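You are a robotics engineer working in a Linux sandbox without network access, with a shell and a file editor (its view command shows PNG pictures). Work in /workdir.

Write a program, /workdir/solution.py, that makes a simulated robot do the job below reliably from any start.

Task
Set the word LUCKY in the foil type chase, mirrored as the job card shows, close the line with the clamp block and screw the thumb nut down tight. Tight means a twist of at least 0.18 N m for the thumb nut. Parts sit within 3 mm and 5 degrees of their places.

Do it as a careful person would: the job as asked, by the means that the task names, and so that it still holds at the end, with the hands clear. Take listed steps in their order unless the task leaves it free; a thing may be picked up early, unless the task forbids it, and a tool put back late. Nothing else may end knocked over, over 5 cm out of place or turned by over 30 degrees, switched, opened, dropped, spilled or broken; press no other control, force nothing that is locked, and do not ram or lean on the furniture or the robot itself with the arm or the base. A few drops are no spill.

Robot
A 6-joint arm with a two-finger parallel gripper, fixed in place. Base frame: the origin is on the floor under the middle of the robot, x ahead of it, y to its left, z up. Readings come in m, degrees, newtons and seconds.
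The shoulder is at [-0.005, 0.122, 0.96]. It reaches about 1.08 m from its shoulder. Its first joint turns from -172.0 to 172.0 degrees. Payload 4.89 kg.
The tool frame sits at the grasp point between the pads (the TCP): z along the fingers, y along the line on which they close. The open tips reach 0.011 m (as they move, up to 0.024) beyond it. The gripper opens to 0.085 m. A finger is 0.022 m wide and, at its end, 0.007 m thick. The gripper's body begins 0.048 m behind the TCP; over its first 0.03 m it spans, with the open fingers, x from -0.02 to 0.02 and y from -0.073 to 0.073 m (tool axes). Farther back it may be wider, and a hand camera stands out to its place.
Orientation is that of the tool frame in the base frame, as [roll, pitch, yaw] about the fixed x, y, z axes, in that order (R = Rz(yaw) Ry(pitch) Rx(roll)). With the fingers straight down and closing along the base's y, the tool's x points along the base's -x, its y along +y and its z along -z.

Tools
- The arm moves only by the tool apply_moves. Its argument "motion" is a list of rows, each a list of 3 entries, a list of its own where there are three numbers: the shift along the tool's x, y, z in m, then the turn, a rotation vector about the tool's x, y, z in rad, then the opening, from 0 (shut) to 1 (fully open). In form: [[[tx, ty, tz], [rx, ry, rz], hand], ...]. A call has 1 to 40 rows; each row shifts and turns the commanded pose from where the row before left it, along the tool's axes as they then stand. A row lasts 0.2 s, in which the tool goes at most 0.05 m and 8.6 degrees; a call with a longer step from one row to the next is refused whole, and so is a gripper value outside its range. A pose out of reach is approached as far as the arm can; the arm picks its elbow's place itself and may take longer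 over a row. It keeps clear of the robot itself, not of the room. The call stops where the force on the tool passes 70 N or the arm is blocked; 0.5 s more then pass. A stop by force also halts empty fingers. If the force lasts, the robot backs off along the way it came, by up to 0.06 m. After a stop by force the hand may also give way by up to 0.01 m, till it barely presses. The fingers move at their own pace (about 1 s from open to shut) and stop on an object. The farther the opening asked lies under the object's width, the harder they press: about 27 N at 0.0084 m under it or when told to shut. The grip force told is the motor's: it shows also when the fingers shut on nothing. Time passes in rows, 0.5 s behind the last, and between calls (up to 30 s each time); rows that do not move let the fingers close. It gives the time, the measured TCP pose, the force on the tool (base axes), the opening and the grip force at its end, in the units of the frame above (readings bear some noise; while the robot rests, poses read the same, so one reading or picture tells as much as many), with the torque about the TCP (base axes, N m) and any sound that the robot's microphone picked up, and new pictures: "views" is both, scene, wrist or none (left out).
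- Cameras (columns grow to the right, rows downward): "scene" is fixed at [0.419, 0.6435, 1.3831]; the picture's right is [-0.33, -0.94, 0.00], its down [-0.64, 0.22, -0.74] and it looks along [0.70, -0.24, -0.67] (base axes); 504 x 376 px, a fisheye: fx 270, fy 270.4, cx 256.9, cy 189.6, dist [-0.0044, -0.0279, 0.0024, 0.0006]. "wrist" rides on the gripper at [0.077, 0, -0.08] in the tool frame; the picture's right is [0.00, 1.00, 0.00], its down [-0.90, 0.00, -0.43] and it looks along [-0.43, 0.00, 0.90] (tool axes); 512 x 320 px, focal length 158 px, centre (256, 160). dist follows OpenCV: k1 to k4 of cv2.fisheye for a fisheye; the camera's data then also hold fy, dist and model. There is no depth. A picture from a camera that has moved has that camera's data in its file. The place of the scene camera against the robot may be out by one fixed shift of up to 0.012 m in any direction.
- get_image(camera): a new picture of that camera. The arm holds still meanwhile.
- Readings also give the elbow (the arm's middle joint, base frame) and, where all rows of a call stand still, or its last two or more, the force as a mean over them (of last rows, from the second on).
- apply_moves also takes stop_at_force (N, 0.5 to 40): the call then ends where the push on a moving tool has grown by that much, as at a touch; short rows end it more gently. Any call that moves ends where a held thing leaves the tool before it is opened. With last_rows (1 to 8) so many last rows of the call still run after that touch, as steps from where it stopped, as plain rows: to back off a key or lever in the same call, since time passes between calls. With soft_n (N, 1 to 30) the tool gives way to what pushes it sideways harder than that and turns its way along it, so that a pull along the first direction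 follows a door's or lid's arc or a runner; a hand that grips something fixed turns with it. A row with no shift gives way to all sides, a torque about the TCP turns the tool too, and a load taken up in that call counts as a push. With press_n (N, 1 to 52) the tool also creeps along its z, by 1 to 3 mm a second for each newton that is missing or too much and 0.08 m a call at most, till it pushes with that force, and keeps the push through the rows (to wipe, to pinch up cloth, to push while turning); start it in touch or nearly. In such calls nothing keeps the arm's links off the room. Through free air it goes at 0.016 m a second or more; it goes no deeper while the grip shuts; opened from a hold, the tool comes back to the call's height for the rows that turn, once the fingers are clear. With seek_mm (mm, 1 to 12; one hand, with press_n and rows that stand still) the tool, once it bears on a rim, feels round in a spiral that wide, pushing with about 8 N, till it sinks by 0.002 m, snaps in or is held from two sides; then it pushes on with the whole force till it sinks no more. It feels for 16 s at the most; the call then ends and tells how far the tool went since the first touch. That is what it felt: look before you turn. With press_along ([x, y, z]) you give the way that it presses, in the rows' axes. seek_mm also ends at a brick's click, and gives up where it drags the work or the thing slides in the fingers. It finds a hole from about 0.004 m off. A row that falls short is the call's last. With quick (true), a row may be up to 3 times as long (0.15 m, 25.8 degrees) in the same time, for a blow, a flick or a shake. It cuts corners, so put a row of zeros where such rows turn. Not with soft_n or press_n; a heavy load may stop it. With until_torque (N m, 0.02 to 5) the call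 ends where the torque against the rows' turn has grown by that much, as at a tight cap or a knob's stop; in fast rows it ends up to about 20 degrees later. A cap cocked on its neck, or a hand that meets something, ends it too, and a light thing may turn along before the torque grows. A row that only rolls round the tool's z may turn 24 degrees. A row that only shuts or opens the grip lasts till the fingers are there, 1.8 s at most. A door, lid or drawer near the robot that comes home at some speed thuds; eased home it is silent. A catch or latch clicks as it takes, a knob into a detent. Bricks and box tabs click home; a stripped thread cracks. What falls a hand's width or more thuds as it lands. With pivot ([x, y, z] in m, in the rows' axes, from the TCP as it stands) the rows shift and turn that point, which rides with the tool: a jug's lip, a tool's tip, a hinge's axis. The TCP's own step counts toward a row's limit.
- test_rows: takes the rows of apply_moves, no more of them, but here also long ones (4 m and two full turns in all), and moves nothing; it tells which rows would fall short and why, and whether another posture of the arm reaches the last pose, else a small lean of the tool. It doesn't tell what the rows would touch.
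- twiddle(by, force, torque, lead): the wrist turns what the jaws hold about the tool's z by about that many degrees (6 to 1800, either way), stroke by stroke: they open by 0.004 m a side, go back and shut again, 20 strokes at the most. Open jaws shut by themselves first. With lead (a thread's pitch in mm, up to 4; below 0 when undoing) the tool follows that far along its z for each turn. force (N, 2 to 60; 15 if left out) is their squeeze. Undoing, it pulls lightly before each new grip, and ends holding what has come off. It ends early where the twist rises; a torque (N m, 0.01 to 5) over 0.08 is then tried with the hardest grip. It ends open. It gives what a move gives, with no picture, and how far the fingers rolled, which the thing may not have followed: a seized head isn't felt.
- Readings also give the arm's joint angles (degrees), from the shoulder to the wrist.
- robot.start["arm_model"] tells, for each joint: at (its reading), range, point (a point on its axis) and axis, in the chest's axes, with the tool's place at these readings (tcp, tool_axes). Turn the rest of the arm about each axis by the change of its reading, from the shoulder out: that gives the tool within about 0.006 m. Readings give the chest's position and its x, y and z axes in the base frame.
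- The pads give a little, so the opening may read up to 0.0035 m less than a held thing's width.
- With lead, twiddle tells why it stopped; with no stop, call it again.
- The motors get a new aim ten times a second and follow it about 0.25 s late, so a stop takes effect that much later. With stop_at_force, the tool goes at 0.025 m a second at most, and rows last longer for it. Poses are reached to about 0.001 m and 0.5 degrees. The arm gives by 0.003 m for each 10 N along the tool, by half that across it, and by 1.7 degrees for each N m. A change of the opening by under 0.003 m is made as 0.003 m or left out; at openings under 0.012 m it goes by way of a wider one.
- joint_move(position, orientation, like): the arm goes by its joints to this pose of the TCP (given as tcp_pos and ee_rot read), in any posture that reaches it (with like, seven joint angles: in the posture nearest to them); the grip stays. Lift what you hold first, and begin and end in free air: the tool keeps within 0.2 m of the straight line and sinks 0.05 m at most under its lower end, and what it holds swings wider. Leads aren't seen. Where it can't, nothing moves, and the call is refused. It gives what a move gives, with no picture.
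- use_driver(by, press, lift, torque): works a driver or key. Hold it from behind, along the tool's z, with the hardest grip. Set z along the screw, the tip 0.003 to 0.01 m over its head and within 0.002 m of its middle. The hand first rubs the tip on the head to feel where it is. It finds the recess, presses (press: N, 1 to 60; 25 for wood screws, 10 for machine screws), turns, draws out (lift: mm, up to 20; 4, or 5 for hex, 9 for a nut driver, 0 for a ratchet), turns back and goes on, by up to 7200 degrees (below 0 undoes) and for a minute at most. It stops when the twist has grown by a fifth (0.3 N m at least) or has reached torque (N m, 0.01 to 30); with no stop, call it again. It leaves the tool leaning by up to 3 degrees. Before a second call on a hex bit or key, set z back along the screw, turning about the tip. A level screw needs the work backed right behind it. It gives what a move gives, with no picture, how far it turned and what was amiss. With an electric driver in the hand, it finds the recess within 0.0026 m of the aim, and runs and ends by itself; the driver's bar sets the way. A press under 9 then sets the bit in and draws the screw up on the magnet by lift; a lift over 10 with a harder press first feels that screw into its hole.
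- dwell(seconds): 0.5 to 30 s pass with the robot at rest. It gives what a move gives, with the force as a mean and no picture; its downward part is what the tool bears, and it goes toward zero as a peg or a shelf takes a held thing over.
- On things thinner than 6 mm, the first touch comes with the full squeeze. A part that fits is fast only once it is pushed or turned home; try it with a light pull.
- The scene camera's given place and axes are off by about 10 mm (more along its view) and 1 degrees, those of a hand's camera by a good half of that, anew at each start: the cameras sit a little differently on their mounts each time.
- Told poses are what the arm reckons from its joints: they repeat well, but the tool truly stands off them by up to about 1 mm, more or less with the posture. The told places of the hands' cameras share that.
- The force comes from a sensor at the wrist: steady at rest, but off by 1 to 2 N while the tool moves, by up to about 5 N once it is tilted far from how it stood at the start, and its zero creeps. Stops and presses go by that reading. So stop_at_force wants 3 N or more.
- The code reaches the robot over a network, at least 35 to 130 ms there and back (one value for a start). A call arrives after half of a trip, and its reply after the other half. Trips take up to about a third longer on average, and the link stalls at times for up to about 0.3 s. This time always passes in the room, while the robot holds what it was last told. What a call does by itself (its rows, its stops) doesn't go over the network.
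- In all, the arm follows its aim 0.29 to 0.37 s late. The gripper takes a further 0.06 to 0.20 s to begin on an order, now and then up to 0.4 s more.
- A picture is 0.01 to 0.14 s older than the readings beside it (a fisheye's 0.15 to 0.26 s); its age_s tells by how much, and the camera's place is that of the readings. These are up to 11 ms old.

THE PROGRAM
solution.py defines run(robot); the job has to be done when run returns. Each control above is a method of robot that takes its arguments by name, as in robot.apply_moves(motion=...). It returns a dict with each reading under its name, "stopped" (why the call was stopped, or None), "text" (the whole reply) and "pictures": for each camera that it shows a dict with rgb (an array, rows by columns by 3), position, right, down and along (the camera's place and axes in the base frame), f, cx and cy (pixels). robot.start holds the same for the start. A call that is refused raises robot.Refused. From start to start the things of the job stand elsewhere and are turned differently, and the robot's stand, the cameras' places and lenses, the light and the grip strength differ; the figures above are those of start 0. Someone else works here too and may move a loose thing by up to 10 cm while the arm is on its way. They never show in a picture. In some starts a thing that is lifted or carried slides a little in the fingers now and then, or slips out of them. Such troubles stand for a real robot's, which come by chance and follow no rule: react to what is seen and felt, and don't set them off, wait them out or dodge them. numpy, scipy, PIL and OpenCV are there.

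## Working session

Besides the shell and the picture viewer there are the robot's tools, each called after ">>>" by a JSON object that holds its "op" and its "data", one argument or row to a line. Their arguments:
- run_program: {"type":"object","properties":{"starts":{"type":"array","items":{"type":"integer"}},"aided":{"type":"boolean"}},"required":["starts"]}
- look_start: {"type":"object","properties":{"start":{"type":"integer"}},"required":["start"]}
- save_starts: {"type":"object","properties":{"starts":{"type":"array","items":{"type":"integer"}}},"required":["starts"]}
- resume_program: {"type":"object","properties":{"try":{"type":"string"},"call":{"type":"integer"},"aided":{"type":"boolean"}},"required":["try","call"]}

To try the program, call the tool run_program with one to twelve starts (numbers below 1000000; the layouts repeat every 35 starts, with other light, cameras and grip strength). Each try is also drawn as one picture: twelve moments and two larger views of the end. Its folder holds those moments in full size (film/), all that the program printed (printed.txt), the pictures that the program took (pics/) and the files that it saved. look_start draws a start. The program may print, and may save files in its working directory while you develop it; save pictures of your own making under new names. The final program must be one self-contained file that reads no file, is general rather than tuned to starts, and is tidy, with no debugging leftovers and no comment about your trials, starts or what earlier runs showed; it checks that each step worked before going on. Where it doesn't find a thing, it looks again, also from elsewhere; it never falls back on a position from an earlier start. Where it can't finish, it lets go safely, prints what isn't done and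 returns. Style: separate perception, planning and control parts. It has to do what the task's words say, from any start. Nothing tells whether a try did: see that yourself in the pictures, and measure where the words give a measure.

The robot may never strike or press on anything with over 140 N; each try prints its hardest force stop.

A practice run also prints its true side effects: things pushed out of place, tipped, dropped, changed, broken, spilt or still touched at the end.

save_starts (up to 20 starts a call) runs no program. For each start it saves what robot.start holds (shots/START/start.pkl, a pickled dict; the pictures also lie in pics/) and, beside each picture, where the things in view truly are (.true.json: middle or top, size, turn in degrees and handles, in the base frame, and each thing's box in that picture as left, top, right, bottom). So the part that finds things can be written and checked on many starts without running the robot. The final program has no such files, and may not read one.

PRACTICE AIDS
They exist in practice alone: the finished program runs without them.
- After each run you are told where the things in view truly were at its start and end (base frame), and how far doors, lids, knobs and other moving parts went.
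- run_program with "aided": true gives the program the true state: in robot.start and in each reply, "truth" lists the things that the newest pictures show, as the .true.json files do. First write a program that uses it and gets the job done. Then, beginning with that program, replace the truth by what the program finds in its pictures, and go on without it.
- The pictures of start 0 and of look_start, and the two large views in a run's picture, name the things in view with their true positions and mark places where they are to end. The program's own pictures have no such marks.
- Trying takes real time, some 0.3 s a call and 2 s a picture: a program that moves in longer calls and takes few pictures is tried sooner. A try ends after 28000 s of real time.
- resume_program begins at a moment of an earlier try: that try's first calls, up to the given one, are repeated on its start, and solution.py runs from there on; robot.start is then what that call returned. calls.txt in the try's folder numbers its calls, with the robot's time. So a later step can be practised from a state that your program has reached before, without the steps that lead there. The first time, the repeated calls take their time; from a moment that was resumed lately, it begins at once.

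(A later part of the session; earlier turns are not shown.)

View /workdir/tmp/m.png

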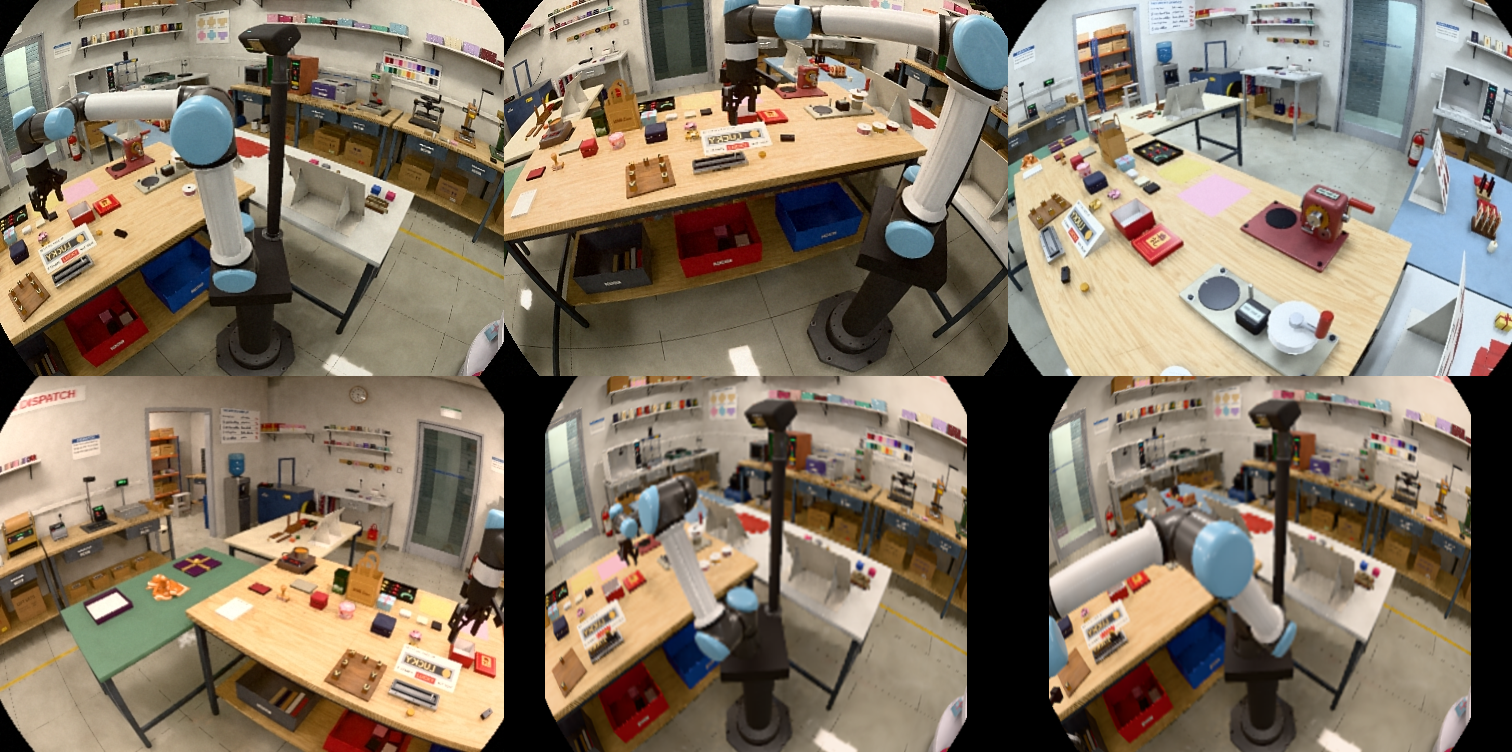

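```bash
cd /workdir && wc -l src/*.py && cat src/a_parts.py src/b_camera.py
```

```text
  198 src/a_parts.py
  197 src/b_camera.py
  186 src/c_shapes.py
   87 src/c_tglyph.py
   57 src/c_usilhouette.py
  235 src/d_find.py
  274 src/f_plan.py
   90 src/g_control.py
  454 src/h_job.py
   36 src/z_debug.py
 1814 total
"""Set LUCKY in the foil type chase, close the line with the clamp block, tighten the nut.

Sections: geometry, the parts, perception, planning, control, the job.
Lengths are in metres and angles in degrees unless a name says otherwise.
"""
import copy
from dataclasses import dataclass
from functools import lru_cache
import itertools

import cv2
import numpy as np
from scipy.ndimage import map_coordinates
from scipy.optimize import least_squares
from scipy.spatial.transform import Rotation

# ======================================================================== geometry

MM = 0.001
X, Y, Z = np.eye(3)


def turn(axis, degrees):
    return Rotation.from_rotvec(np.asarray(axis, float) * np.radians(degrees)).as_matrix()


def rotvec(matrix):
    return Rotation.from_matrix(matrix).as_rotvec()


def wrap(degrees, period=360.0):
    return (degrees + period / 2) % period - period / 2


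def unit(vector):
    return vector / max(np.linalg.norm(vector), 1e-9)


def heading(vector):
    return float(np.degrees(np.arctan2(vector[1], vector[0])))


def angle_between(a, b):
    return float(np.degrees(np.arccos(np.clip(unit(a) @ unit(b), -1, 1))))


def apart(a, b):
    """Distance between two points as seen from above."""
    return float(np.hypot(a[0] - b[0], a[1] - b[1]))


class Pose:
    """A rigid frame: origin p and axes R."""

    def __init__(self, p=(0, 0, 0), R=np.eye(3)):
        self.p, self.R = np.array(p, float), np.array(R, float)

    def __matmul__(self, other):
        return Pose(self.p + self.R @ other.p, self.R @ other.R)

    def inverse(self):
        return Pose(-self.R.T @ self.p, self.R.T)

    def to_world(self, points):
        return np.asarray(points) @ self.R.T + self.p

    def to_local(self, points):
        return (np.asarray(points) - self.p) @ self.R

    def shifted(self, shift):
        return Pose(self.p + shift, self.R)

    def nudged(self, step):
        """Moved by a shift and a rotation vector (rad), both in its own axes."""
        return self @ Pose(step[:3], Rotation.from_rotvec(step[3:6]).as_matrix())

    @property
    def yaw(self):
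        return wrap(heading(self.R[:, 1]) - 90)

    @property
    def tilt(self):
        return angle_between(self.R[:, 2], Z)


def upright(position, yaw):
    return Pose(position, turn(Z, yaw))


def hand_axes(yaw, lean=0.0):
    """Fingers down and tool x along yaw; a positive lean points the fingers that way too."""
    return turn(Z, yaw) @ np.diag([1.0, -1.0, -1.0]) @ turn(Y, lean)


def box_corners(low, high):
    return np.array([(x, y, z) for x in (low[0], high[0]) for y in (low[1], high[1])
                     for z in (low[2], high[2])])


# ======================================================================== the parts

ASKEW = 45      # in place of a tipping angle: the shape is only a level box round the part


@dataclass(frozen=True)
class Part:
    """A loose part. Its frame is at its middle, z up; a type's letter stands along +y."""
    name: str
    size: tuple
    letter: str = ''
    fallen_from: 'Part' = None      # set where this is the shape of a part that has fallen over
    tipped: int = 0                 # by so much about y

    @property
    def half(self):
        return np.array(self.size) / 2

    @property
    def whole(self):
        return self.fallen_from or self

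    @property
    def is_round(self):
        return self.whole is NUT and not self.on_rim

    @property
    def on_rim(self):
        return self.whole is NUT and self.tipped == 90

    def corners(self, pose):
        return pose.to_world(box_corners(-self.half, self.half))


def arc(x, y, rx, ry, start, end):
    angles = np.radians(np.linspace(start, end, 17))
    return list(zip(x + rx * np.cos(angles), y + ry * np.sin(angles)))


# Body width and the middle lines of the mirrored letter's strokes, in mm.
FONT = {
    'L': (17, [[(5.2, 8.9), (5.2, -8.9), (-5.2, -8.9)]]),
    'U': (20, [[(-6.4, 9.0), *arc(0, -2.4, 6.4, 6.6, 180, 360), (6.4, 9.0)]]),
    'C': (19, [arc(-1.0, 0, 6.6, 8.7, -132, 132)]),
    'K': (21, [[(6.7, 9.2), (6.7, -9.2)], [(-6.7, 9.2), (6.7, -2.6)], [(1.5, 2.0), (-6.7, -9.2)]]),
    'Y': (22, [[(-7.4, 9.3), (0, -0.8), (7.4, 9.3)], [(0, -0.8), (0, -9.3)]]),
    'T': (18, [[(-6.0, 9.0), (6.0, 9.0)], [(0, 9.0), (0, -9.3)]]),
    'V': (23, [[(-7.9, 9.2), (0, -9.0), (7.9, 9.2)]]),
}
TYPES = {letter: Part(f'letter {letter}', (width * MM, 25 * MM, 23 * MM), letter)
         for letter, (width, _) in FONT.items()}
RELIEF = 1.6 * MM                                       # of the letter over the type's shoulder
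WORD = 'LUCKY'
LINE = [TYPES[letter] for letter in reversed(WORD)]     # mirrored: from the head wall on
BLOCK = Part('clamp block', (56 * MM, 25 * MM, 19 * MM))
NUT = Part('thumb nut', (28 * MM, 28 * MM, 16 * MM))
HOLE_X, HOLE_RADIUS = 12 * MM, 3.6 * MM                 # the hole in the block
KNURL_HEIGHT, HUB_RADIUS = 10.3 * MM, 6.5 * MM          # the nut's upper and lower part
THREAD_PITCH = 0.8 * MM
FULL_TWIST, LEAST_TWIST = 0.3, 0.24                     # N m; 0.18 counts as tight
LEAST_RUN = 1000                                        # a nut that binds sooner sits askew
NOMINAL_BENCH_Z = 0.85

# The chase's frame lies on the bench under the middle of its plate, x toward the stud.
FLOOR_Z, WALL_Z, STUD_Z = 16 * MM, 26 * MM, 41 * MM
HEAD_X, FOOT_X, STUD_X = -82.5 * MM, 76 * MM, 58.5 * MM
CHANNEL_Y, STUD_RADIUS, STUD_LENGTH = 13.3 * MM, 2.4 * MM, 24.5 * MM


def seat(part):
    """Where a part belongs, in the chase's frame."""
    if part is NUT:
        return Pose((STUD_X, 0, FLOOR_Z + BLOCK.size[2] + NUT.half[2]))
    if part is BLOCK:
        return Pose((STUD_X - HOLE_X, 0, FLOOR_Z + BLOCK.half[2]))
    before = sum(other.size[0] for other in LINE[:LINE.index(part)])
    return Pose((HEAD_X + before + part.half[0], 0, FLOOR_Z + part.half[2]))


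def forms_of(part):
    """The part upright, then the shapes that it shows lying on a side or upside down."""
    x, y, z = part.size
    if part is NUT:
        shapes = [((z, y, x), 90), (part.size, 180)]
    elif part is BLOCK:
        shapes = [((z, x, y), 90)]
    else:
        shapes = [((z - RELIEF, y, x), 90), ((z - RELIEF, x, y), 90), (part.size, 180)]
    return [part, *(Part(part.name, size, '', part, tipped) for size, tipped in shapes)]


# The gripper.
FULL_OPENING, FINGER_HALF_WIDTH = 0.085, 0.011


def tip_reach(opening):
    """How far the fingertips reach beyond the TCP."""
    return float(np.interp(opening, [0.025, 0.04, 0.06, 0.085], [0.0239, 0.0224, 0.0188, 0.0108]))


# ======================================================================== perception: camera

class Mount:
    """The error of the wrist camera's told pose, and the bench's height and hue as it sees them."""

    def __init__(self):
        self.error = np.zeros(6)
        self.bench_z = NOMINAL_BENCH_Z
        self.wood_warmth, self.warmth_spread = 0.48, 0.22
        self.known = False


def measured_pose(reading):
    return Pose(reading['tcp_pos'],
                Rotation.from_euler('xyz', reading['ee_rot'], degrees=True).as_matrix())


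class View:
    """One wrist picture, with the poses of camera and hand."""

    def __init__(self, reading, mount):
        picture = reading['pictures']['wrist']
        self.mount = mount
        self.rgb = np.asarray(picture['rgb'], np.float32)
        axes = np.column_stack([picture['right'], picture['down'], picture['along']])
        self.told = Pose(picture['position'], Rotation.from_matrix(axes).as_matrix())
        self.f = picture['f']
        self.centre = np.array([picture['cx'], picture['cy']]) - 0.5
        self.hand, self.opening = measured_pose(reading), reading['opening']
        smooth = np.log(cv2.GaussianBlur(self.rgb, (0, 0), 0.6) + 12)
        self.tones = np.dstack([smooth[..., 1], smooth[..., 0] - smooth[..., 2],
                                smooth[..., 0] - smooth[..., 1]])
        self.correct()
        self.mask_gripper()
        self.tints = self.tones - self.bench_tones()
        self.wood = np.all(np.abs(self.tints) < (0.6, 0.2, 0.12), axis=2).astype(np.uint8)
        self.brassiness = self.tints @ (0, 1, -2) * (self.tints[..., 0] > -1.7)
        self.brass = (self.tints @ (0, 1, -2) > 0.25).astype(np.uint8)

    def correct(self):
        self.camera = self.told.nudged(self.mount.error)

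    def project(self, points):
        local = self.camera.to_local(points)
        return self.f * local[..., :2] / np.maximum(local[..., 2:], MM) + self.centre

    def on_plane(self, pixels, z):
        flat = (np.asarray(pixels, float) - self.centre) / self.f
        rays = np.concatenate([flat, np.ones_like(flat[..., :1])], -1) @ self.camera.R.T
        return self.camera.p + rays * (z - self.camera.p[2]) / np.minimum(rays[..., 2:], -0.05)

    def mask_gripper(self):
        """Marks the pixels that the gripper leaves clear."""
        self.clear = np.zeros(self.rgb.shape[:2], np.uint8)
        self.clear[2:int(self.centre[1] + 0.78 * self.f), 2:-2] = 1
        tip, inner = tip_reach(self.opening), self.opening / 2
        pad = box_corners((-0.0115, inner, tip - 0.04), (0.0115, inner + 0.011, tip))
        links = np.vstack([
            box_corners((-0.02, inner - 0.003, tip - 0.046), (0.02, inner + 0.028, tip - 0.04)),
            box_corners((-0.02, 0.004, -0.07), (0.02, 0.085, -0.055))])
        for side in (1, -1):
            for points in (pad, links):
                self.hide(self.hand.to_world(points * (1, side, 1)), 1 if self.mount.known else 14)

    def hide(self, points, margin):
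        hull = cv2.convexHull(np.clip(self.project(points), -5000, 5000).round().astype(np.int32))
        cv2.fillConvexPoly(self.clear, hull, 0)
        cv2.polylines(self.clear, [hull], True, 0, 2 * margin)

    def without(self, placed):
        """The same view with the parts at the given poses masked out."""
        view = copy.copy(self)
        view.clear = self.clear.copy()
        for part, pose in placed.items():
            view.hide(part.corners(pose), 1)
        return view

    def is_clear(self, pixels):
        return sample(self.clear, pixels, order=0) > 0

    def is_steep(self, points, degrees):
        sight = self.camera.p - points
        return sight[..., 2] > np.cos(np.radians(degrees)) * np.linalg.norm(sight, axis=-1)

    def seen(self, image, points, order=1):
        """The image's values at those of the points that are in sight."""
        pixels = self.project(points)
        return sample(image, pixels[self.is_clear(pixels)], order)

    def share(self, mask, points):
        """How much of the points in sight the mask covers."""
        values = self.seen(mask, points, order=0)
        return float(values.mean()) if len(values) else 0.0

    def rectify(self, image, plane, interpolation=cv2.INTER_LINEAR):
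        """The image as it falls on a grid of world points."""
        pixels = np.clip(self.project(plane), -9, 9999).astype(np.float32)
        return cv2.remap(image, pixels, None, interpolation)

    def bench_tones(self):
        """The tones of the wooden bench in this picture: light, and about as warm as wood."""
        tones, warmth = self.tones[self.clear > 0][::5], self.mount.wood_warmth
        warm = tones[(np.abs(tones[:, 1] - warmth) < self.mount.warmth_spread) & (tones[:, 2] < 0.4)]
        if len(warm) < 200:
            return np.array([np.percentile(tones[:, 0], 80), warmth, 0.4 * warmth])
        return np.median(warm[warm[:, 0] >= np.percentile(warm[:, 0], 30)], axis=0)


def sample(image, pixels, order=1):
    where = np.moveaxis(pixels[..., ::-1], -1, 0)
    if image.ndim == 2:
        return map_coordinates(image, where, order=order)
    return np.stack([map_coordinates(image[..., k], where, order=order)
                     for k in range(image.shape[2])], -1)


def plane_grid(centre, z, radius, step):
    """A level grid of world points; columns run along x and rows along y."""
    ticks = np.arange(-round(radius / step), round(radius / step) + 1) * step
    x, y = np.meshgrid(centre[0] + ticks, centre[1] + ticks)
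    return np.dstack([x, y, np.full_like(x, z)])


def grain(view, plane):
    """The wood's fine pattern on the grid, and where it is seen well."""
    seen = view.rectify(cv2.erode(view.wood & view.clear, None), plane, cv2.INTER_NEAREST)
    seen = (seen * view.is_steep(plane, 54)).astype('f4')
    shade = view.rectify(np.log(view.rgb[..., 1:].mean(2) + 10), plane, cv2.INTER_CUBIC) * seen
    fine, broad = (cv2.GaussianBlur(shade, (0, 0), s) / (cv2.GaussianBlur(seen, (0, 0), s) + 1e-4)
                   for s in (1, 5))
    return (fine - broad) * seen, seen


def match_grain(first, second, plane, reach, half=12):
    """Pairs of grid points that show the same patch of wood, each with a 2 x 2 weight."""
    (pattern, seen), (other, other_seen) = first, second
    step = plane[0, 1, 0] - plane[0, 0, 0]
    reach = int(reach / step)
    usable = cv2.erode(seen * other_seen, np.ones((2 * half + 1,) * 2))
    wide, pairs = half + reach, []
    ticks = range(wide, len(plane) - wide, half)
    for row, col in ((r, c) for r in ticks for c in ticks if usable[r, c]):
        patch = pattern[row - half:row + half + 1, col - half:col + half + 1]
        window = other[row - wide:row + wide + 1, col - wide:col + wide + 1]
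        scores = cv2.matchTemplate(window, patch, cv2.TM_CCOEFF_NORMED)
        _, best, _, (i, j) = cv2.minMaxLoc(scores)
        if best < 0.7 or not (0 < i < 2 * reach and 0 < j < 2 * reach):
            continue
        s = scores[j - 1:j + 2, i - 1:i + 2].astype(float)
        slope = np.array([s[1, 2] - s[1, 0], s[2, 1] - s[0, 1]]) / 2
        mixed = (s[0, 2] + s[2, 0] - s[0, 0] - s[2, 2]) / 4
        bend = np.array([[3 * s[1, 1] - s[1].sum(), mixed], [mixed, 3 * s[1, 1] - s[:, 1].sum()]])
        sharpness, axes = np.linalg.eigh(bend)
        if sharpness[0] > 0.002:
            shift = np.array([i, j]) - reach + np.clip(np.linalg.solve(bend, slope), -1, 1)
            pairs.append((plane[row, col], plane[row, col] + np.append(shift * step, 0),
                          (axes * np.sqrt(sharpness / 0.2)).T))
    return [np.array(column) for column in zip(*pairs)]


def calibrate(mount, views, centre):
    """Fits the mount so that the wood's grain agrees between the views; True if it does."""
    def adopt(state):
        mount.error, mount.bench_z = state[:6], NOMINAL_BENCH_Z + state[6]
        for view in views:
            view.correct()

    def misfit(state):
        adopt(state)
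        gaps = [np.einsum('nij,nj->ni', weights,
                          (a.on_plane(in_a, mount.bench_z) - b.on_plane(in_b, mount.bench_z))[:, :2])
                for a, b, in_a, in_b, weights in matches]
        return np.concatenate([gap.ravel() / tolerance for gap in gaps] + [state / spread])

    spread = np.array([0.01] * 3 + [0.02] * 3 + [0.01])
    state = np.append(mount.error, mount.bench_z - NOMINAL_BENCH_Z)
    for reach, tolerance in ((0.022, 2 * MM), (0.007, 0.6 * MM), (0.004, 0.3 * MM)):
        plane = plane_grid(centre, mount.bench_z, 0.36, 1.3 * MM)
        grains = [grain(view, plane) for view in views]
        matches = []
        for i, a in enumerate(views):
            for j, b in enumerate(views[:i]):
                found = match_grain(grains[i], grains[j], plane, reach)
                if found:
                    matches.append((a, b, a.project(found[0]), b.project(found[1]), found[2]))
        fit = least_squares(misfit, state, loss='cauchy', x_scale=spread)
        state = fit.x
        adopt(state)
    doubt = np.sqrt(np.diag(np.linalg.pinv(fit.jac.T @ fit.jac)))
    mount.known = bool(np.sum(np.abs(fit.fun) < 1) > 150 and np.median(np.abs(fit.fun)) < 1
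                       and doubt[:3].max() < 0.7 * MM)
    trace('calib', len(fit.fun) // 2, np.median(np.abs(fit.fun)), state[:3] * 1000, np.degrees(state[3:6]), state[6] * 1000, doubt * 1000)  #DBG
    for view in views:
        view.mask_gripper()
    return mount.known
```

```bash
cd /workdir && cat src/h_job.py
```

```text
# ======================================================================== the job

ATTEMPTS = 24               # for each part
SETTING_GAP = 5 * MM        # a type is lowered this far clear of the line, then slid up to it


class GiveUp(Exception):
    """The job cannot be finished."""


class Lookout:
    """Takes the camera round, and knows where the chase and the parts are."""

    def __init__(self, arm):
        self.arm = arm
        self.mount = Mount()
        self.chase = None
        self.seated = []            # the parts that are in their places
        self.overviews = []
        self.last_place = {}
        self.close_views = []

    def view(self):
        return View(self.arm.reading, self.mount)

    def path_to(self, pose):
        return over_the_top(self.arm.aim, pose, self.mount.bench_z + TRAVEL_HEIGHT)

    def look_from(self, poses):
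        """A picture from the first of the poses that is in reach, or None."""
        for pose in poses:
            path = self.path_to(pose)
            if within_arms_length(pose) and self.arm.can_reach(path):
                if not self.arm.move(*path, look=True):
                    return self.view()
        return None

    def look_at(self, target, distance, unlike=()):
        """A picture of the target along a line of sight that differs from those of some views."""
        return self.look_from(
            pose for pose in viewpoints(target, distance, self.mount.bench_z)
            if all(angle_between(pose.to_world(CAMERA_IN_HAND) - target, view.camera.p - target) > 20
                   for view in unlike))

    def sweep(self, toward):
        return filter(None, (self.look_from([pose]) for pose in lookouts(toward)))

    def survey(self):
        """Finds the chase, calibrates the camera over it and takes in its surroundings."""
        for view in self.sweep(bench_middle(self.view())):
            rough, score = spot_chase(view, view.hand.p, 0.42)
            if score > 0.42 and self.survey_around(rough):
                return
        raise GiveUp('the chase was not found')

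    def survey_around(self, rough):
        views = list(filter(None, (self.look_from([pose]) for pose in calibration_poses(rough.p))))
        if len(views) < 3:
            return False
        calibrate(self.mount, views, rough.p)
        rough, score = max((spot_chase(view, rough.p, 0.16) for view in views), key=lambda f: f[1])
        if score < 0.5:
            return False
        self.chase = settle_chase(views, rough)
        learn_wood(self.mount, views, self.chase)
        trace('wood', self.mount.wood_warmth)  #DBG
        wide = [self.look_at(self.chase.to_world((x, 0, 0)), distance)
                for x, distance in ((0.2, 0.3), (-0.25, 0.21))]
        self.overviews = list(filter(None, wide))
        calibrate(self.mount, views + self.overviews, rough.p)
        self.chase = settle_chase(views, upright((*rough.p[:2], self.mount.bench_z), rough.yaw))
        return self.mount.known

    def seated_poses(self):
        return {part: self.chase @ seat(part) for part in self.seated}

    def follow_chase(self, in_the_way):
        """Updates the chase's pose from the newest picture; False if that took further looks."""
        view = self.view().without({**self.seated_poses(), **in_the_way})
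        pose = fit_outline([view], chase_outline, self.chase)
        score = support(view, chase_outline, pose)
        trace('follow', self.chase.to_local(pose.p) * 1000, wrap(pose.yaw - self.chase.yaw), score)  #DBG
        if score > 0.45:
            self.chase = pose
            return True
        views = []
        for _ in range(3):
            views += filter(None, [self.look_at(self.chase.p, 0.26, views)])
            rough, score = spot_chase(views[-1], self.chase.p, 0.25) if views else (None, 0)
            if score > 0.42:
                turned = 180 * (abs(wrap(rough.yaw - self.chase.yaw)) > 90)
                self.chase = fit_outline(views, chase_outline, rough @ upright((0, 0, 0), turned))
                return False
        raise GiveUp('the chase was lost from sight')

    def search_views(self, part):
        """Pictures in which to search for a part, each with the place to search around."""
        home = self.chase.to_world((-0.25 if part.letter else 0.2, 0, 0))
        if part not in self.last_place:
            yield from ((view, home) for view in self.overviews[::-1 if part.letter else 1])
        centre, distance = self.last_place.get(part, home), 0.22 if part.letter else 0.27
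        around = [centre + turn(Z, self.chase.yaw + k * 90) @ (0.14, 0, 0) for k in range(4)]
        for place in (centre, *around, self.chase.p, home):
            yield self.look_at(np.append(place[:2], self.mount.bench_z), distance), place
        yield from ((view, view.hand.p) for view in self.sweep(centre))

    def sightings(self, view, forms, place, radius):
        if forms[0] is BLOCK:
            view = view.without(self.seated_poses())
        found = sightings(view, forms, place, radius, self.chase)
        trace('sightings', forms[0].name, [(s.pose.p.round(3) * 1000, s.form.tipped, round(float(s.score), 2)) for s in found])  #DBG
        return found

    def locate(self, part):
        """A sighting of the part from close by. Once approached, it may have fallen over."""
        forms = forms_of(part) if part in self.last_place else [part]
        misses = []
        for view, place in self.search_views(part):
            candidates = self.sightings(view, forms, place, 0.3) if view else []
            for rough in sorted(candidates, key=lambda s: 2 * apart(s.pose.p, place) - s.score):
                tries = sum(apart(rough.pose.p, miss) < 0.025 for miss in misses)
                if rough.score > (0.25 if len(forms) > 1 else 0.35) and tries < (2 if rough.score > 0.97 else 1):
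                    found = self.close_in(forms, rough.pose.p)
                    if found:
                        self.last_place[part] = found.pose.p
                        return found
                    misses.append(rough.pose.p)
        raise GiveUp(f'the {part.name} was not found')

    def close_in(self, forms, place):
        """Looks from one side after another until the pictures agree on the part."""
        views, seen, solved = [], [], None
        while len(views) - len(seen) < 2 and len(seen) < 4:
            view = self.look_at(place, 0.16, views[-3:])
            if view is None:
                break
            views.append(view)
            found = likeliest(self.sightings(view, forms, place, 0.14), place)
            if not found or (found.form.letter and read_letter(view, found.pose) is not found.form):
                if not seen or seen[-1][1].form.letter:
                    continue
                found = seen[-1][1]
            if apart(found.pose.p, place) > 0.025:
                seen, solved = [], None
            place = found.pose.p
            seen.append((view, found))
            if len(seen) > 1:
                solved = triangulate(forms, seen)
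                if solved.score < 0.3 or is_sunk_in(self.chase, solved.form, solved.pose):
                    return None
                self.close_views = [view for view, _ in seen]
                if solved.score > (0.85 if len(seen) == 2 else 0.68) and self.orient(solved):
                    return solved
        return solved if solved and solved.score > 0.55 and self.orient(solved) else None

    def orient(self, found):
        """Settles which way round the part lies; False if the pictures leave it open."""
        form = found.form
        if form is BLOCK:
            sign = sum(hole_sign(view, found.pose) for view in self.close_views)
            trace('hole', sign)  #DBG
            found.pose = found.pose @ upright((0, 0, 0), 180 * (sign < 0))
            return abs(sign) > 0.2
        if form.fallen_from is NUT:
            found.tip_yaws = range(0, 360, 30) if form.is_round else (0,)
        elif form.fallen_from is BLOCK:
            found.tip_yaws = (0, 180)
        elif form.fallen_from:
            found.tip_yaws = self.letter_sides(form, found.pose)
        return True

    def letter_sides(self, form, pose):
        """The sides of a fallen type on which its letter may be, from a look at each."""
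        patterns = {}
        for yaw in range(0, 360, 90):
            view = self.look_from(viewpoint(pose.p, pose.yaw + yaw, distance, lean)
                                  for distance, lean in ((0.2, -28), (0.19, -15)))
            if view:
                patterns[yaw] = side_pattern(view, form, pose, yaw)
        trace('sides', patterns)  #DBG
        if max(patterns.values(), default=0) > 0.13:
            return (max(patterns, key=patterns.get),)
        return [yaw for yaw in range(0, 360, 90) if yaw not in patterns] or list(patterns)

    def track(self, form, expected):
        """The part's pose near where it is expected in the newest picture, or None."""
        if form.tipped == ASKEW:
            return expected
        view = self.view()
        pose = refine([view], form, expected, (0, 1) if form.is_round else ON_BENCH)
        score = likeness(view, form, pose)
        trace('track', form.name, expected.to_local(pose.p) * 1000, wrap(pose.yaw - expected.yaw), score)  #DBG
        return pose if score > (0.3 if form.fallen_from else 0.5) else None

    def see_in_place(self, part):
        """Whether the newest picture shows the part in its place in the chase."""
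        view, place = self.view(), self.chase @ seat(part)
        pose = refine([view], part, place)
        trace('seated', part.name, place.to_local(pose.p) * 1000, wrap(pose.yaw - place.yaw), likeness(view, part, pose))  #DBG
        return likeness(view, part, pose) > 0.45 and self.is_in_place(part, pose)

    def is_in_place(self, part, pose):
        error = (self.chase @ seat(part)).inverse() @ pose
        return np.linalg.norm(error.p) < 2.2 * MM and (part is NUT or abs(error.yaw) < 3.5)

    def confirm(self, part):
        """Looks, if need be from several sides, whether the part is in its place."""
        views = []
        for _ in range(3):
            if self.follow_chase({part: self.chase @ seat(part)}) and self.see_in_place(part):
                return True
            views += filter(None, [self.look_at((self.chase @ seat(part)).p, 0.18, views)])
        return False


class Setter:
    """Picks the parts up and seats them."""

    def __init__(self, robot):
        self.arm = Arm(robot)
        self.eyes = Lookout(self.arm)
        self.load, self.picked_at = None, None
        self.pads_middle = 0.0      # along the tool's y, as the camera sees it

    def can_deliver(self, load, start, target, lead=()):
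        path = [*load.path(start, target, self.eyes.mount.bench_z), load.hand_at(target)]
        return all(map(within_arms_length, path)) and self.arm.can_reach([*lead, *path])

    def targets(self, load, pose, use):
        """Where a part that is taken up at a pose may be put down."""
        eyes = self.eyes
        if use == SEAT:
            return [eyes.chase @ seat(load.form)]
        views = eyes.overviews + eyes.close_views
        spots = free_spots(views, (pose.p + eyes.chase.p) / 2, eyes.mount.bench_z)
        return tipped_rests(load, spots, views) if use == TIP else level_rests(load, spots, pose.yaw)

    def can_use(self, found, grasp):
        """Whether the arm can both reach the part with this grasp and take it on."""
        pose = found.pose
        hand, load = pose @ grasp.hand, Load(found.form, grasp.hand.inverse(), grasp.width)
        fetch = self.eyes.path_to(hand.shifted(0.04 * pose.R[:, 2])) + [hand]
        return self.arm.can_reach(fetch) and any(self.can_deliver(load, pose, target, fetch)
                                                 for target in self.targets(load, pose, grasp.use))

    def plan(self, sighting, blocked, wary):
        """The shape to take hold of, and the best grasp of it that is not yet ruled out."""
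        underside = sighting.pose.p[2] - sighting.form.half[2]
        for found in (sighting, *envelopes(sighting)):
            grasps = handy_grasps(found)
            if wary and underside < self.eyes.mount.bench_z + MM:
                grasps = uncluttered_first(grasps, found, self.eyes.close_views)
            for grasp in grasps:
                if (not is_ruled_out(found.pose @ grasp.hand, grasp.opening, blocked)
                        and self.can_use(found, grasp)):
                    trace('plan', found.form.name, found.form.tipped, found.pose.p * 1000, round(found.pose.tilt), grasp.use, grasp.hand.p * 1000, wrap(grasp.hand.yaw + 180), np.degrees(np.arcsin(grasp.hand.R[2, 0])), grasp.opening)  #DBG
                    return found, grasp
        raise GiveUp(f'the {sighting.form.name} cannot be reached')

    def withdraw(self, opening, way=Z):
        self.arm.move(opening=opening)
        self.load = None
        self.arm.move(self.arm.aim.shifted(0.045 * way), pace=0.015, look=True)

    def let_go(self):
        self.withdraw(max(self.load.width + 2 * PLAYS[0], self.arm.opening))

    def pick(self, found, grasp):
        """Takes hold of the part. Returns what the hold is good for, or None if there is none."""
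        arm, up = self.arm, found.pose.R[:, 2]
        above = (found.pose @ grasp.hand).shifted(0.04 * up)
        if arm.move(*self.eyes.path_to(above), opening=grasp.opening, look=True):
            return None
        pose = self.eyes.track(found.form, found.pose)
        if pose is None:
            return None
        hand = pose @ grasp.hand @ Pose(-self.pads_middle * Y)
        arm.move(hand.shifted(0.033 * up))
        short = arm.feel(hand, 6, pace=3 * MM)
        trace('pick', short * 1000)  #DBG
        if short < grasp.depth - LEAST_OVERLAP:
            use = grasp.use if short < 2 * MM else MOVE
            if short >= 2 * MM:
                arm.move(arm.aim.shifted(MM * up))
            arm.move(opening=0)
            width = arm.reading['opening']
            if 10 * MM < width < grasp.width + 5 * MM:
                middle = arm.pose.to_local(pose.p) * (1, 0, 1) + self.pads_middle * Y
                self.load = Load(found.form, Pose(middle, grasp.hand.R.T), width)
                self.picked_at = pose
                if self.comes_free():
                    return use if abs(width - grasp.width) < (3 if use == SEAT else 5) * MM else MOVE
        self.withdraw(grasp.opening, up)
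        return None

    def comes_free(self):
        """Lifts the load gently; False if something holds it down."""
        short = self.arm.feel(self.arm.aim.shifted(0.02 * Z), 15, pace=5 * MM)
        trace('lift', short * 1000, self.arm.reading['force'])  #DBG
        return short < 4 * MM or not self.arm.holds(self.load.width)

    def still_holds(self):
        """False once the load has slipped out; it is then sought under the hand."""
        if self.load:
            self.eyes.last_place[self.load.form.whole] = (self.arm.pose @ self.load.pose).p
            if not self.arm.holds(self.load.width):
                trace('SLIPPED', self.load.form.name, self.arm.pose.p * 1000)  #DBG
                self.let_go()
        return self.load is not None

    def carry(self, target):
        """Takes the load over a target pose; False if it slipped out on the way."""
        arm, load = self.arm, self.load
        if arm.holds(load.width):
            arm.move(*load.path(arm.aim @ load.pose, target, self.eyes.mount.bench_z), pace=0.025, look=True)
        return self.still_holds()

    def put_aside(self, use=MOVE):
        """Sets the load down on bare bench, level or tipped over, or else where it came from."""
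        arm, load = self.arm, self.load
        for target in (*self.targets(load, arm.aim @ load.pose, use), self.picked_at):
            if not self.can_deliver(load, arm.aim @ load.pose, target):
                continue
            if not self.carry(target):
                return
            short = arm.feel(load.hand_at(target).shifted(-12 * MM * Z), 5, pace=3 * MM)
            trace('aside', use, target.p * 1000, short * 1000)  #DBG
            if not self.still_holds():
                return
            if 2 * MM < short < 20 * MM:
                break
        self.let_go()

    def sight_in(self):
        """Measures the load in the hand; False for a type whose letter does not show there."""
        view, load = self.eyes.view(), self.load
        found = sight_held(view, load.form, view.hand @ load.pose)
        trace('inhand', load.form.name, (view.hand.to_local(found.pose.p) - load.pose.p) * 1000, np.degrees(rotvec(view.hand.R.T @ found.pose.R @ load.pose.R.T)), found.score)  #DBG
        if found.score < 0.5:
            return found.score > 0.1 or not load.form.letter
        load.pose = view.hand.inverse() @ found.pose
        self.pads_middle = float(np.clip(load.pose.p[1], -2 * MM, 2 * MM))
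        return True

    def lower(self):
        """Lowers the load into the chase, a type a little clear of the line; False if it fails."""
        arm, eyes, load = self.arm, self.eyes, self.load
        place = seat(load.form).shifted(SETTING_GAP * X if load.form.letter else 0)
        touches = []
        while len(touches) < 8:
            if not (self.carry(eyes.chase @ place) and self.sight_in()):
                return False
            if not (eyes.follow_chase({load.form: arm.pose @ load.pose}) or self.carry(eyes.chase @ place)):
                return False
            hand = load.hand_at(eyes.chase @ place.shifted(nudge_after(touches)))
            arm.move(hand.shifted(0.032 * Z), pace=0.01)
            if not self.still_holds():
                return False
            arm.feel(hand.shifted(-3 * MM * Z), 5)
            touch = arm.pose.p[2] - hand.p[2]
            trace('lower', load.form.name, *nudge_after(touches)[:2] * 1000, 'err', eyes.chase.R.T @ (arm.pose.p - hand.p) * 1000, wrap(arm.pose.yaw - hand.yaw), 'T', eyes.chase.R.T @ arm.reading['wrist_torque'])  #DBG
            if load.form is NUT and arm.holds(load.width):
                arm.seek()
                trace('seek', eyes.chase.R.T @ (arm.pose.p - hand.p) * 1000)  #DBG
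            if not self.still_holds():
                return False
            if has_landed(load.form, touch, arm.pose.p[2] - hand.p[2]):
                return True
            if load.form is BLOCK and abs(touch - STUD_LENGTH) < 5 * MM:
                load.pose = load.pose @ Pose((STUD_LENGTH - touch) * Z)     # felt on the stud's end
            touches.append(touch)
        return False

    def push_home(self):
        """Slides the load toward the head of the line until it meets it."""
        arm, way = self.arm, -self.eyes.chase.R[:, 0]
        arm.move(arm.aim.shifted(1.2 * MM * Z))
        reach = SETTING_GAP + 5 * MM if self.load.form.letter else 2 * MM
        short = arm.feel(arm.aim.shifted(reach * way), 4, pace=MM)
        trace('push', (reach - short) * 1000, self.eyes.chase.R.T @ arm.reading['force'])  #DBG

    def tighten(self):
        """Screws the held nut down. If it binds early or not at all, takes it off the stud again."""
        arm, start, run = self.arm, self.arm.aim, 0.0
        for _ in range(3):
            rolled, tight = arm.screw(10)
            run += rolled
            trace('screw', run, tight, arm.pose.p * 1000)  #DBG
            if tight and run > LEAST_RUN:
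                self.let_go()
                return True
            run = max(0.0, run - arm.screw(-4)[0])
            arm.move(opening=self.load.width + 2 * PLAYS[0])
            arm.feel(start, 6)
            arm.move(opening=0)
            if not self.still_holds() or self.comes_free():
                return False
            arm.move(opening=self.load.width + 2 * PLAYS[0])
            arm.feel(start, 6)
        self.let_go()
        raise GiveUp('the nut jams on the stud')

    def fasten(self):
        """Brings the lowered load home and lets it go; True if it is then in its place."""
        part = self.load.form
        if part is NUT:
            return self.tighten()
        self.push_home()
        self.let_go()
        self.eyes.see_in_place(part)  #DBG
        return part is BLOCK or self.eyes.confirm(part)     # the block only sinks over the stud

    def install(self, part):
        """Finds, picks up and seats a part, and tries again until it is in its place."""
        blocked, wary = [], True
        for _ in range(ATTEMPTS):
            found = self.eyes.locate(part)
            if found.form in (*LINE, BLOCK) and self.eyes.is_in_place(part, found.pose):
                return
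            found, grasp = self.plan(found, blocked, wary)
            use = self.pick(found, grasp)
            if use is None:
                blocked.append((found.pose @ grasp.hand, grasp.opening))
            elif use == SEAT and self.lower() and self.fasten():
                return
            elif self.load:
                self.put_aside(TIP if use == TIP else MOVE)
                wary = False
        raise GiveUp(f'the {part.name} could not be seated')

    def stand_clear(self):
        if self.load and self.still_holds():
            self.put_aside()
        lift = raised(self.arm.aim, self.eyes.mount.bench_z + 0.16)
        if self.arm.can_reach([lift]):
            self.arm.move(lift)


def run(robot):
    setter = Setter(robot)
    steps = [*LINE, BLOCK, NUT]
    try:
        setter.eyes.survey()
        for part in steps:
            setter.install(part)
            setter.eyes.seated.append(part)
        amiss = ', '.join(part.name for part in (NUT, *LINE) if not setter.eyes.confirm(part))
        print(f'Not seen in place at the end: {amiss}.' if amiss
              else 'Done: the word is set, the line closed and the nut tight.')
    except (GiveUp, robot.Refused) as reason:
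        left = ', '.join(part.name for part in steps if part not in setter.eyes.seated)
        print(f'Not done: {left} ({reason}).')
    setter.stand_clear()
```

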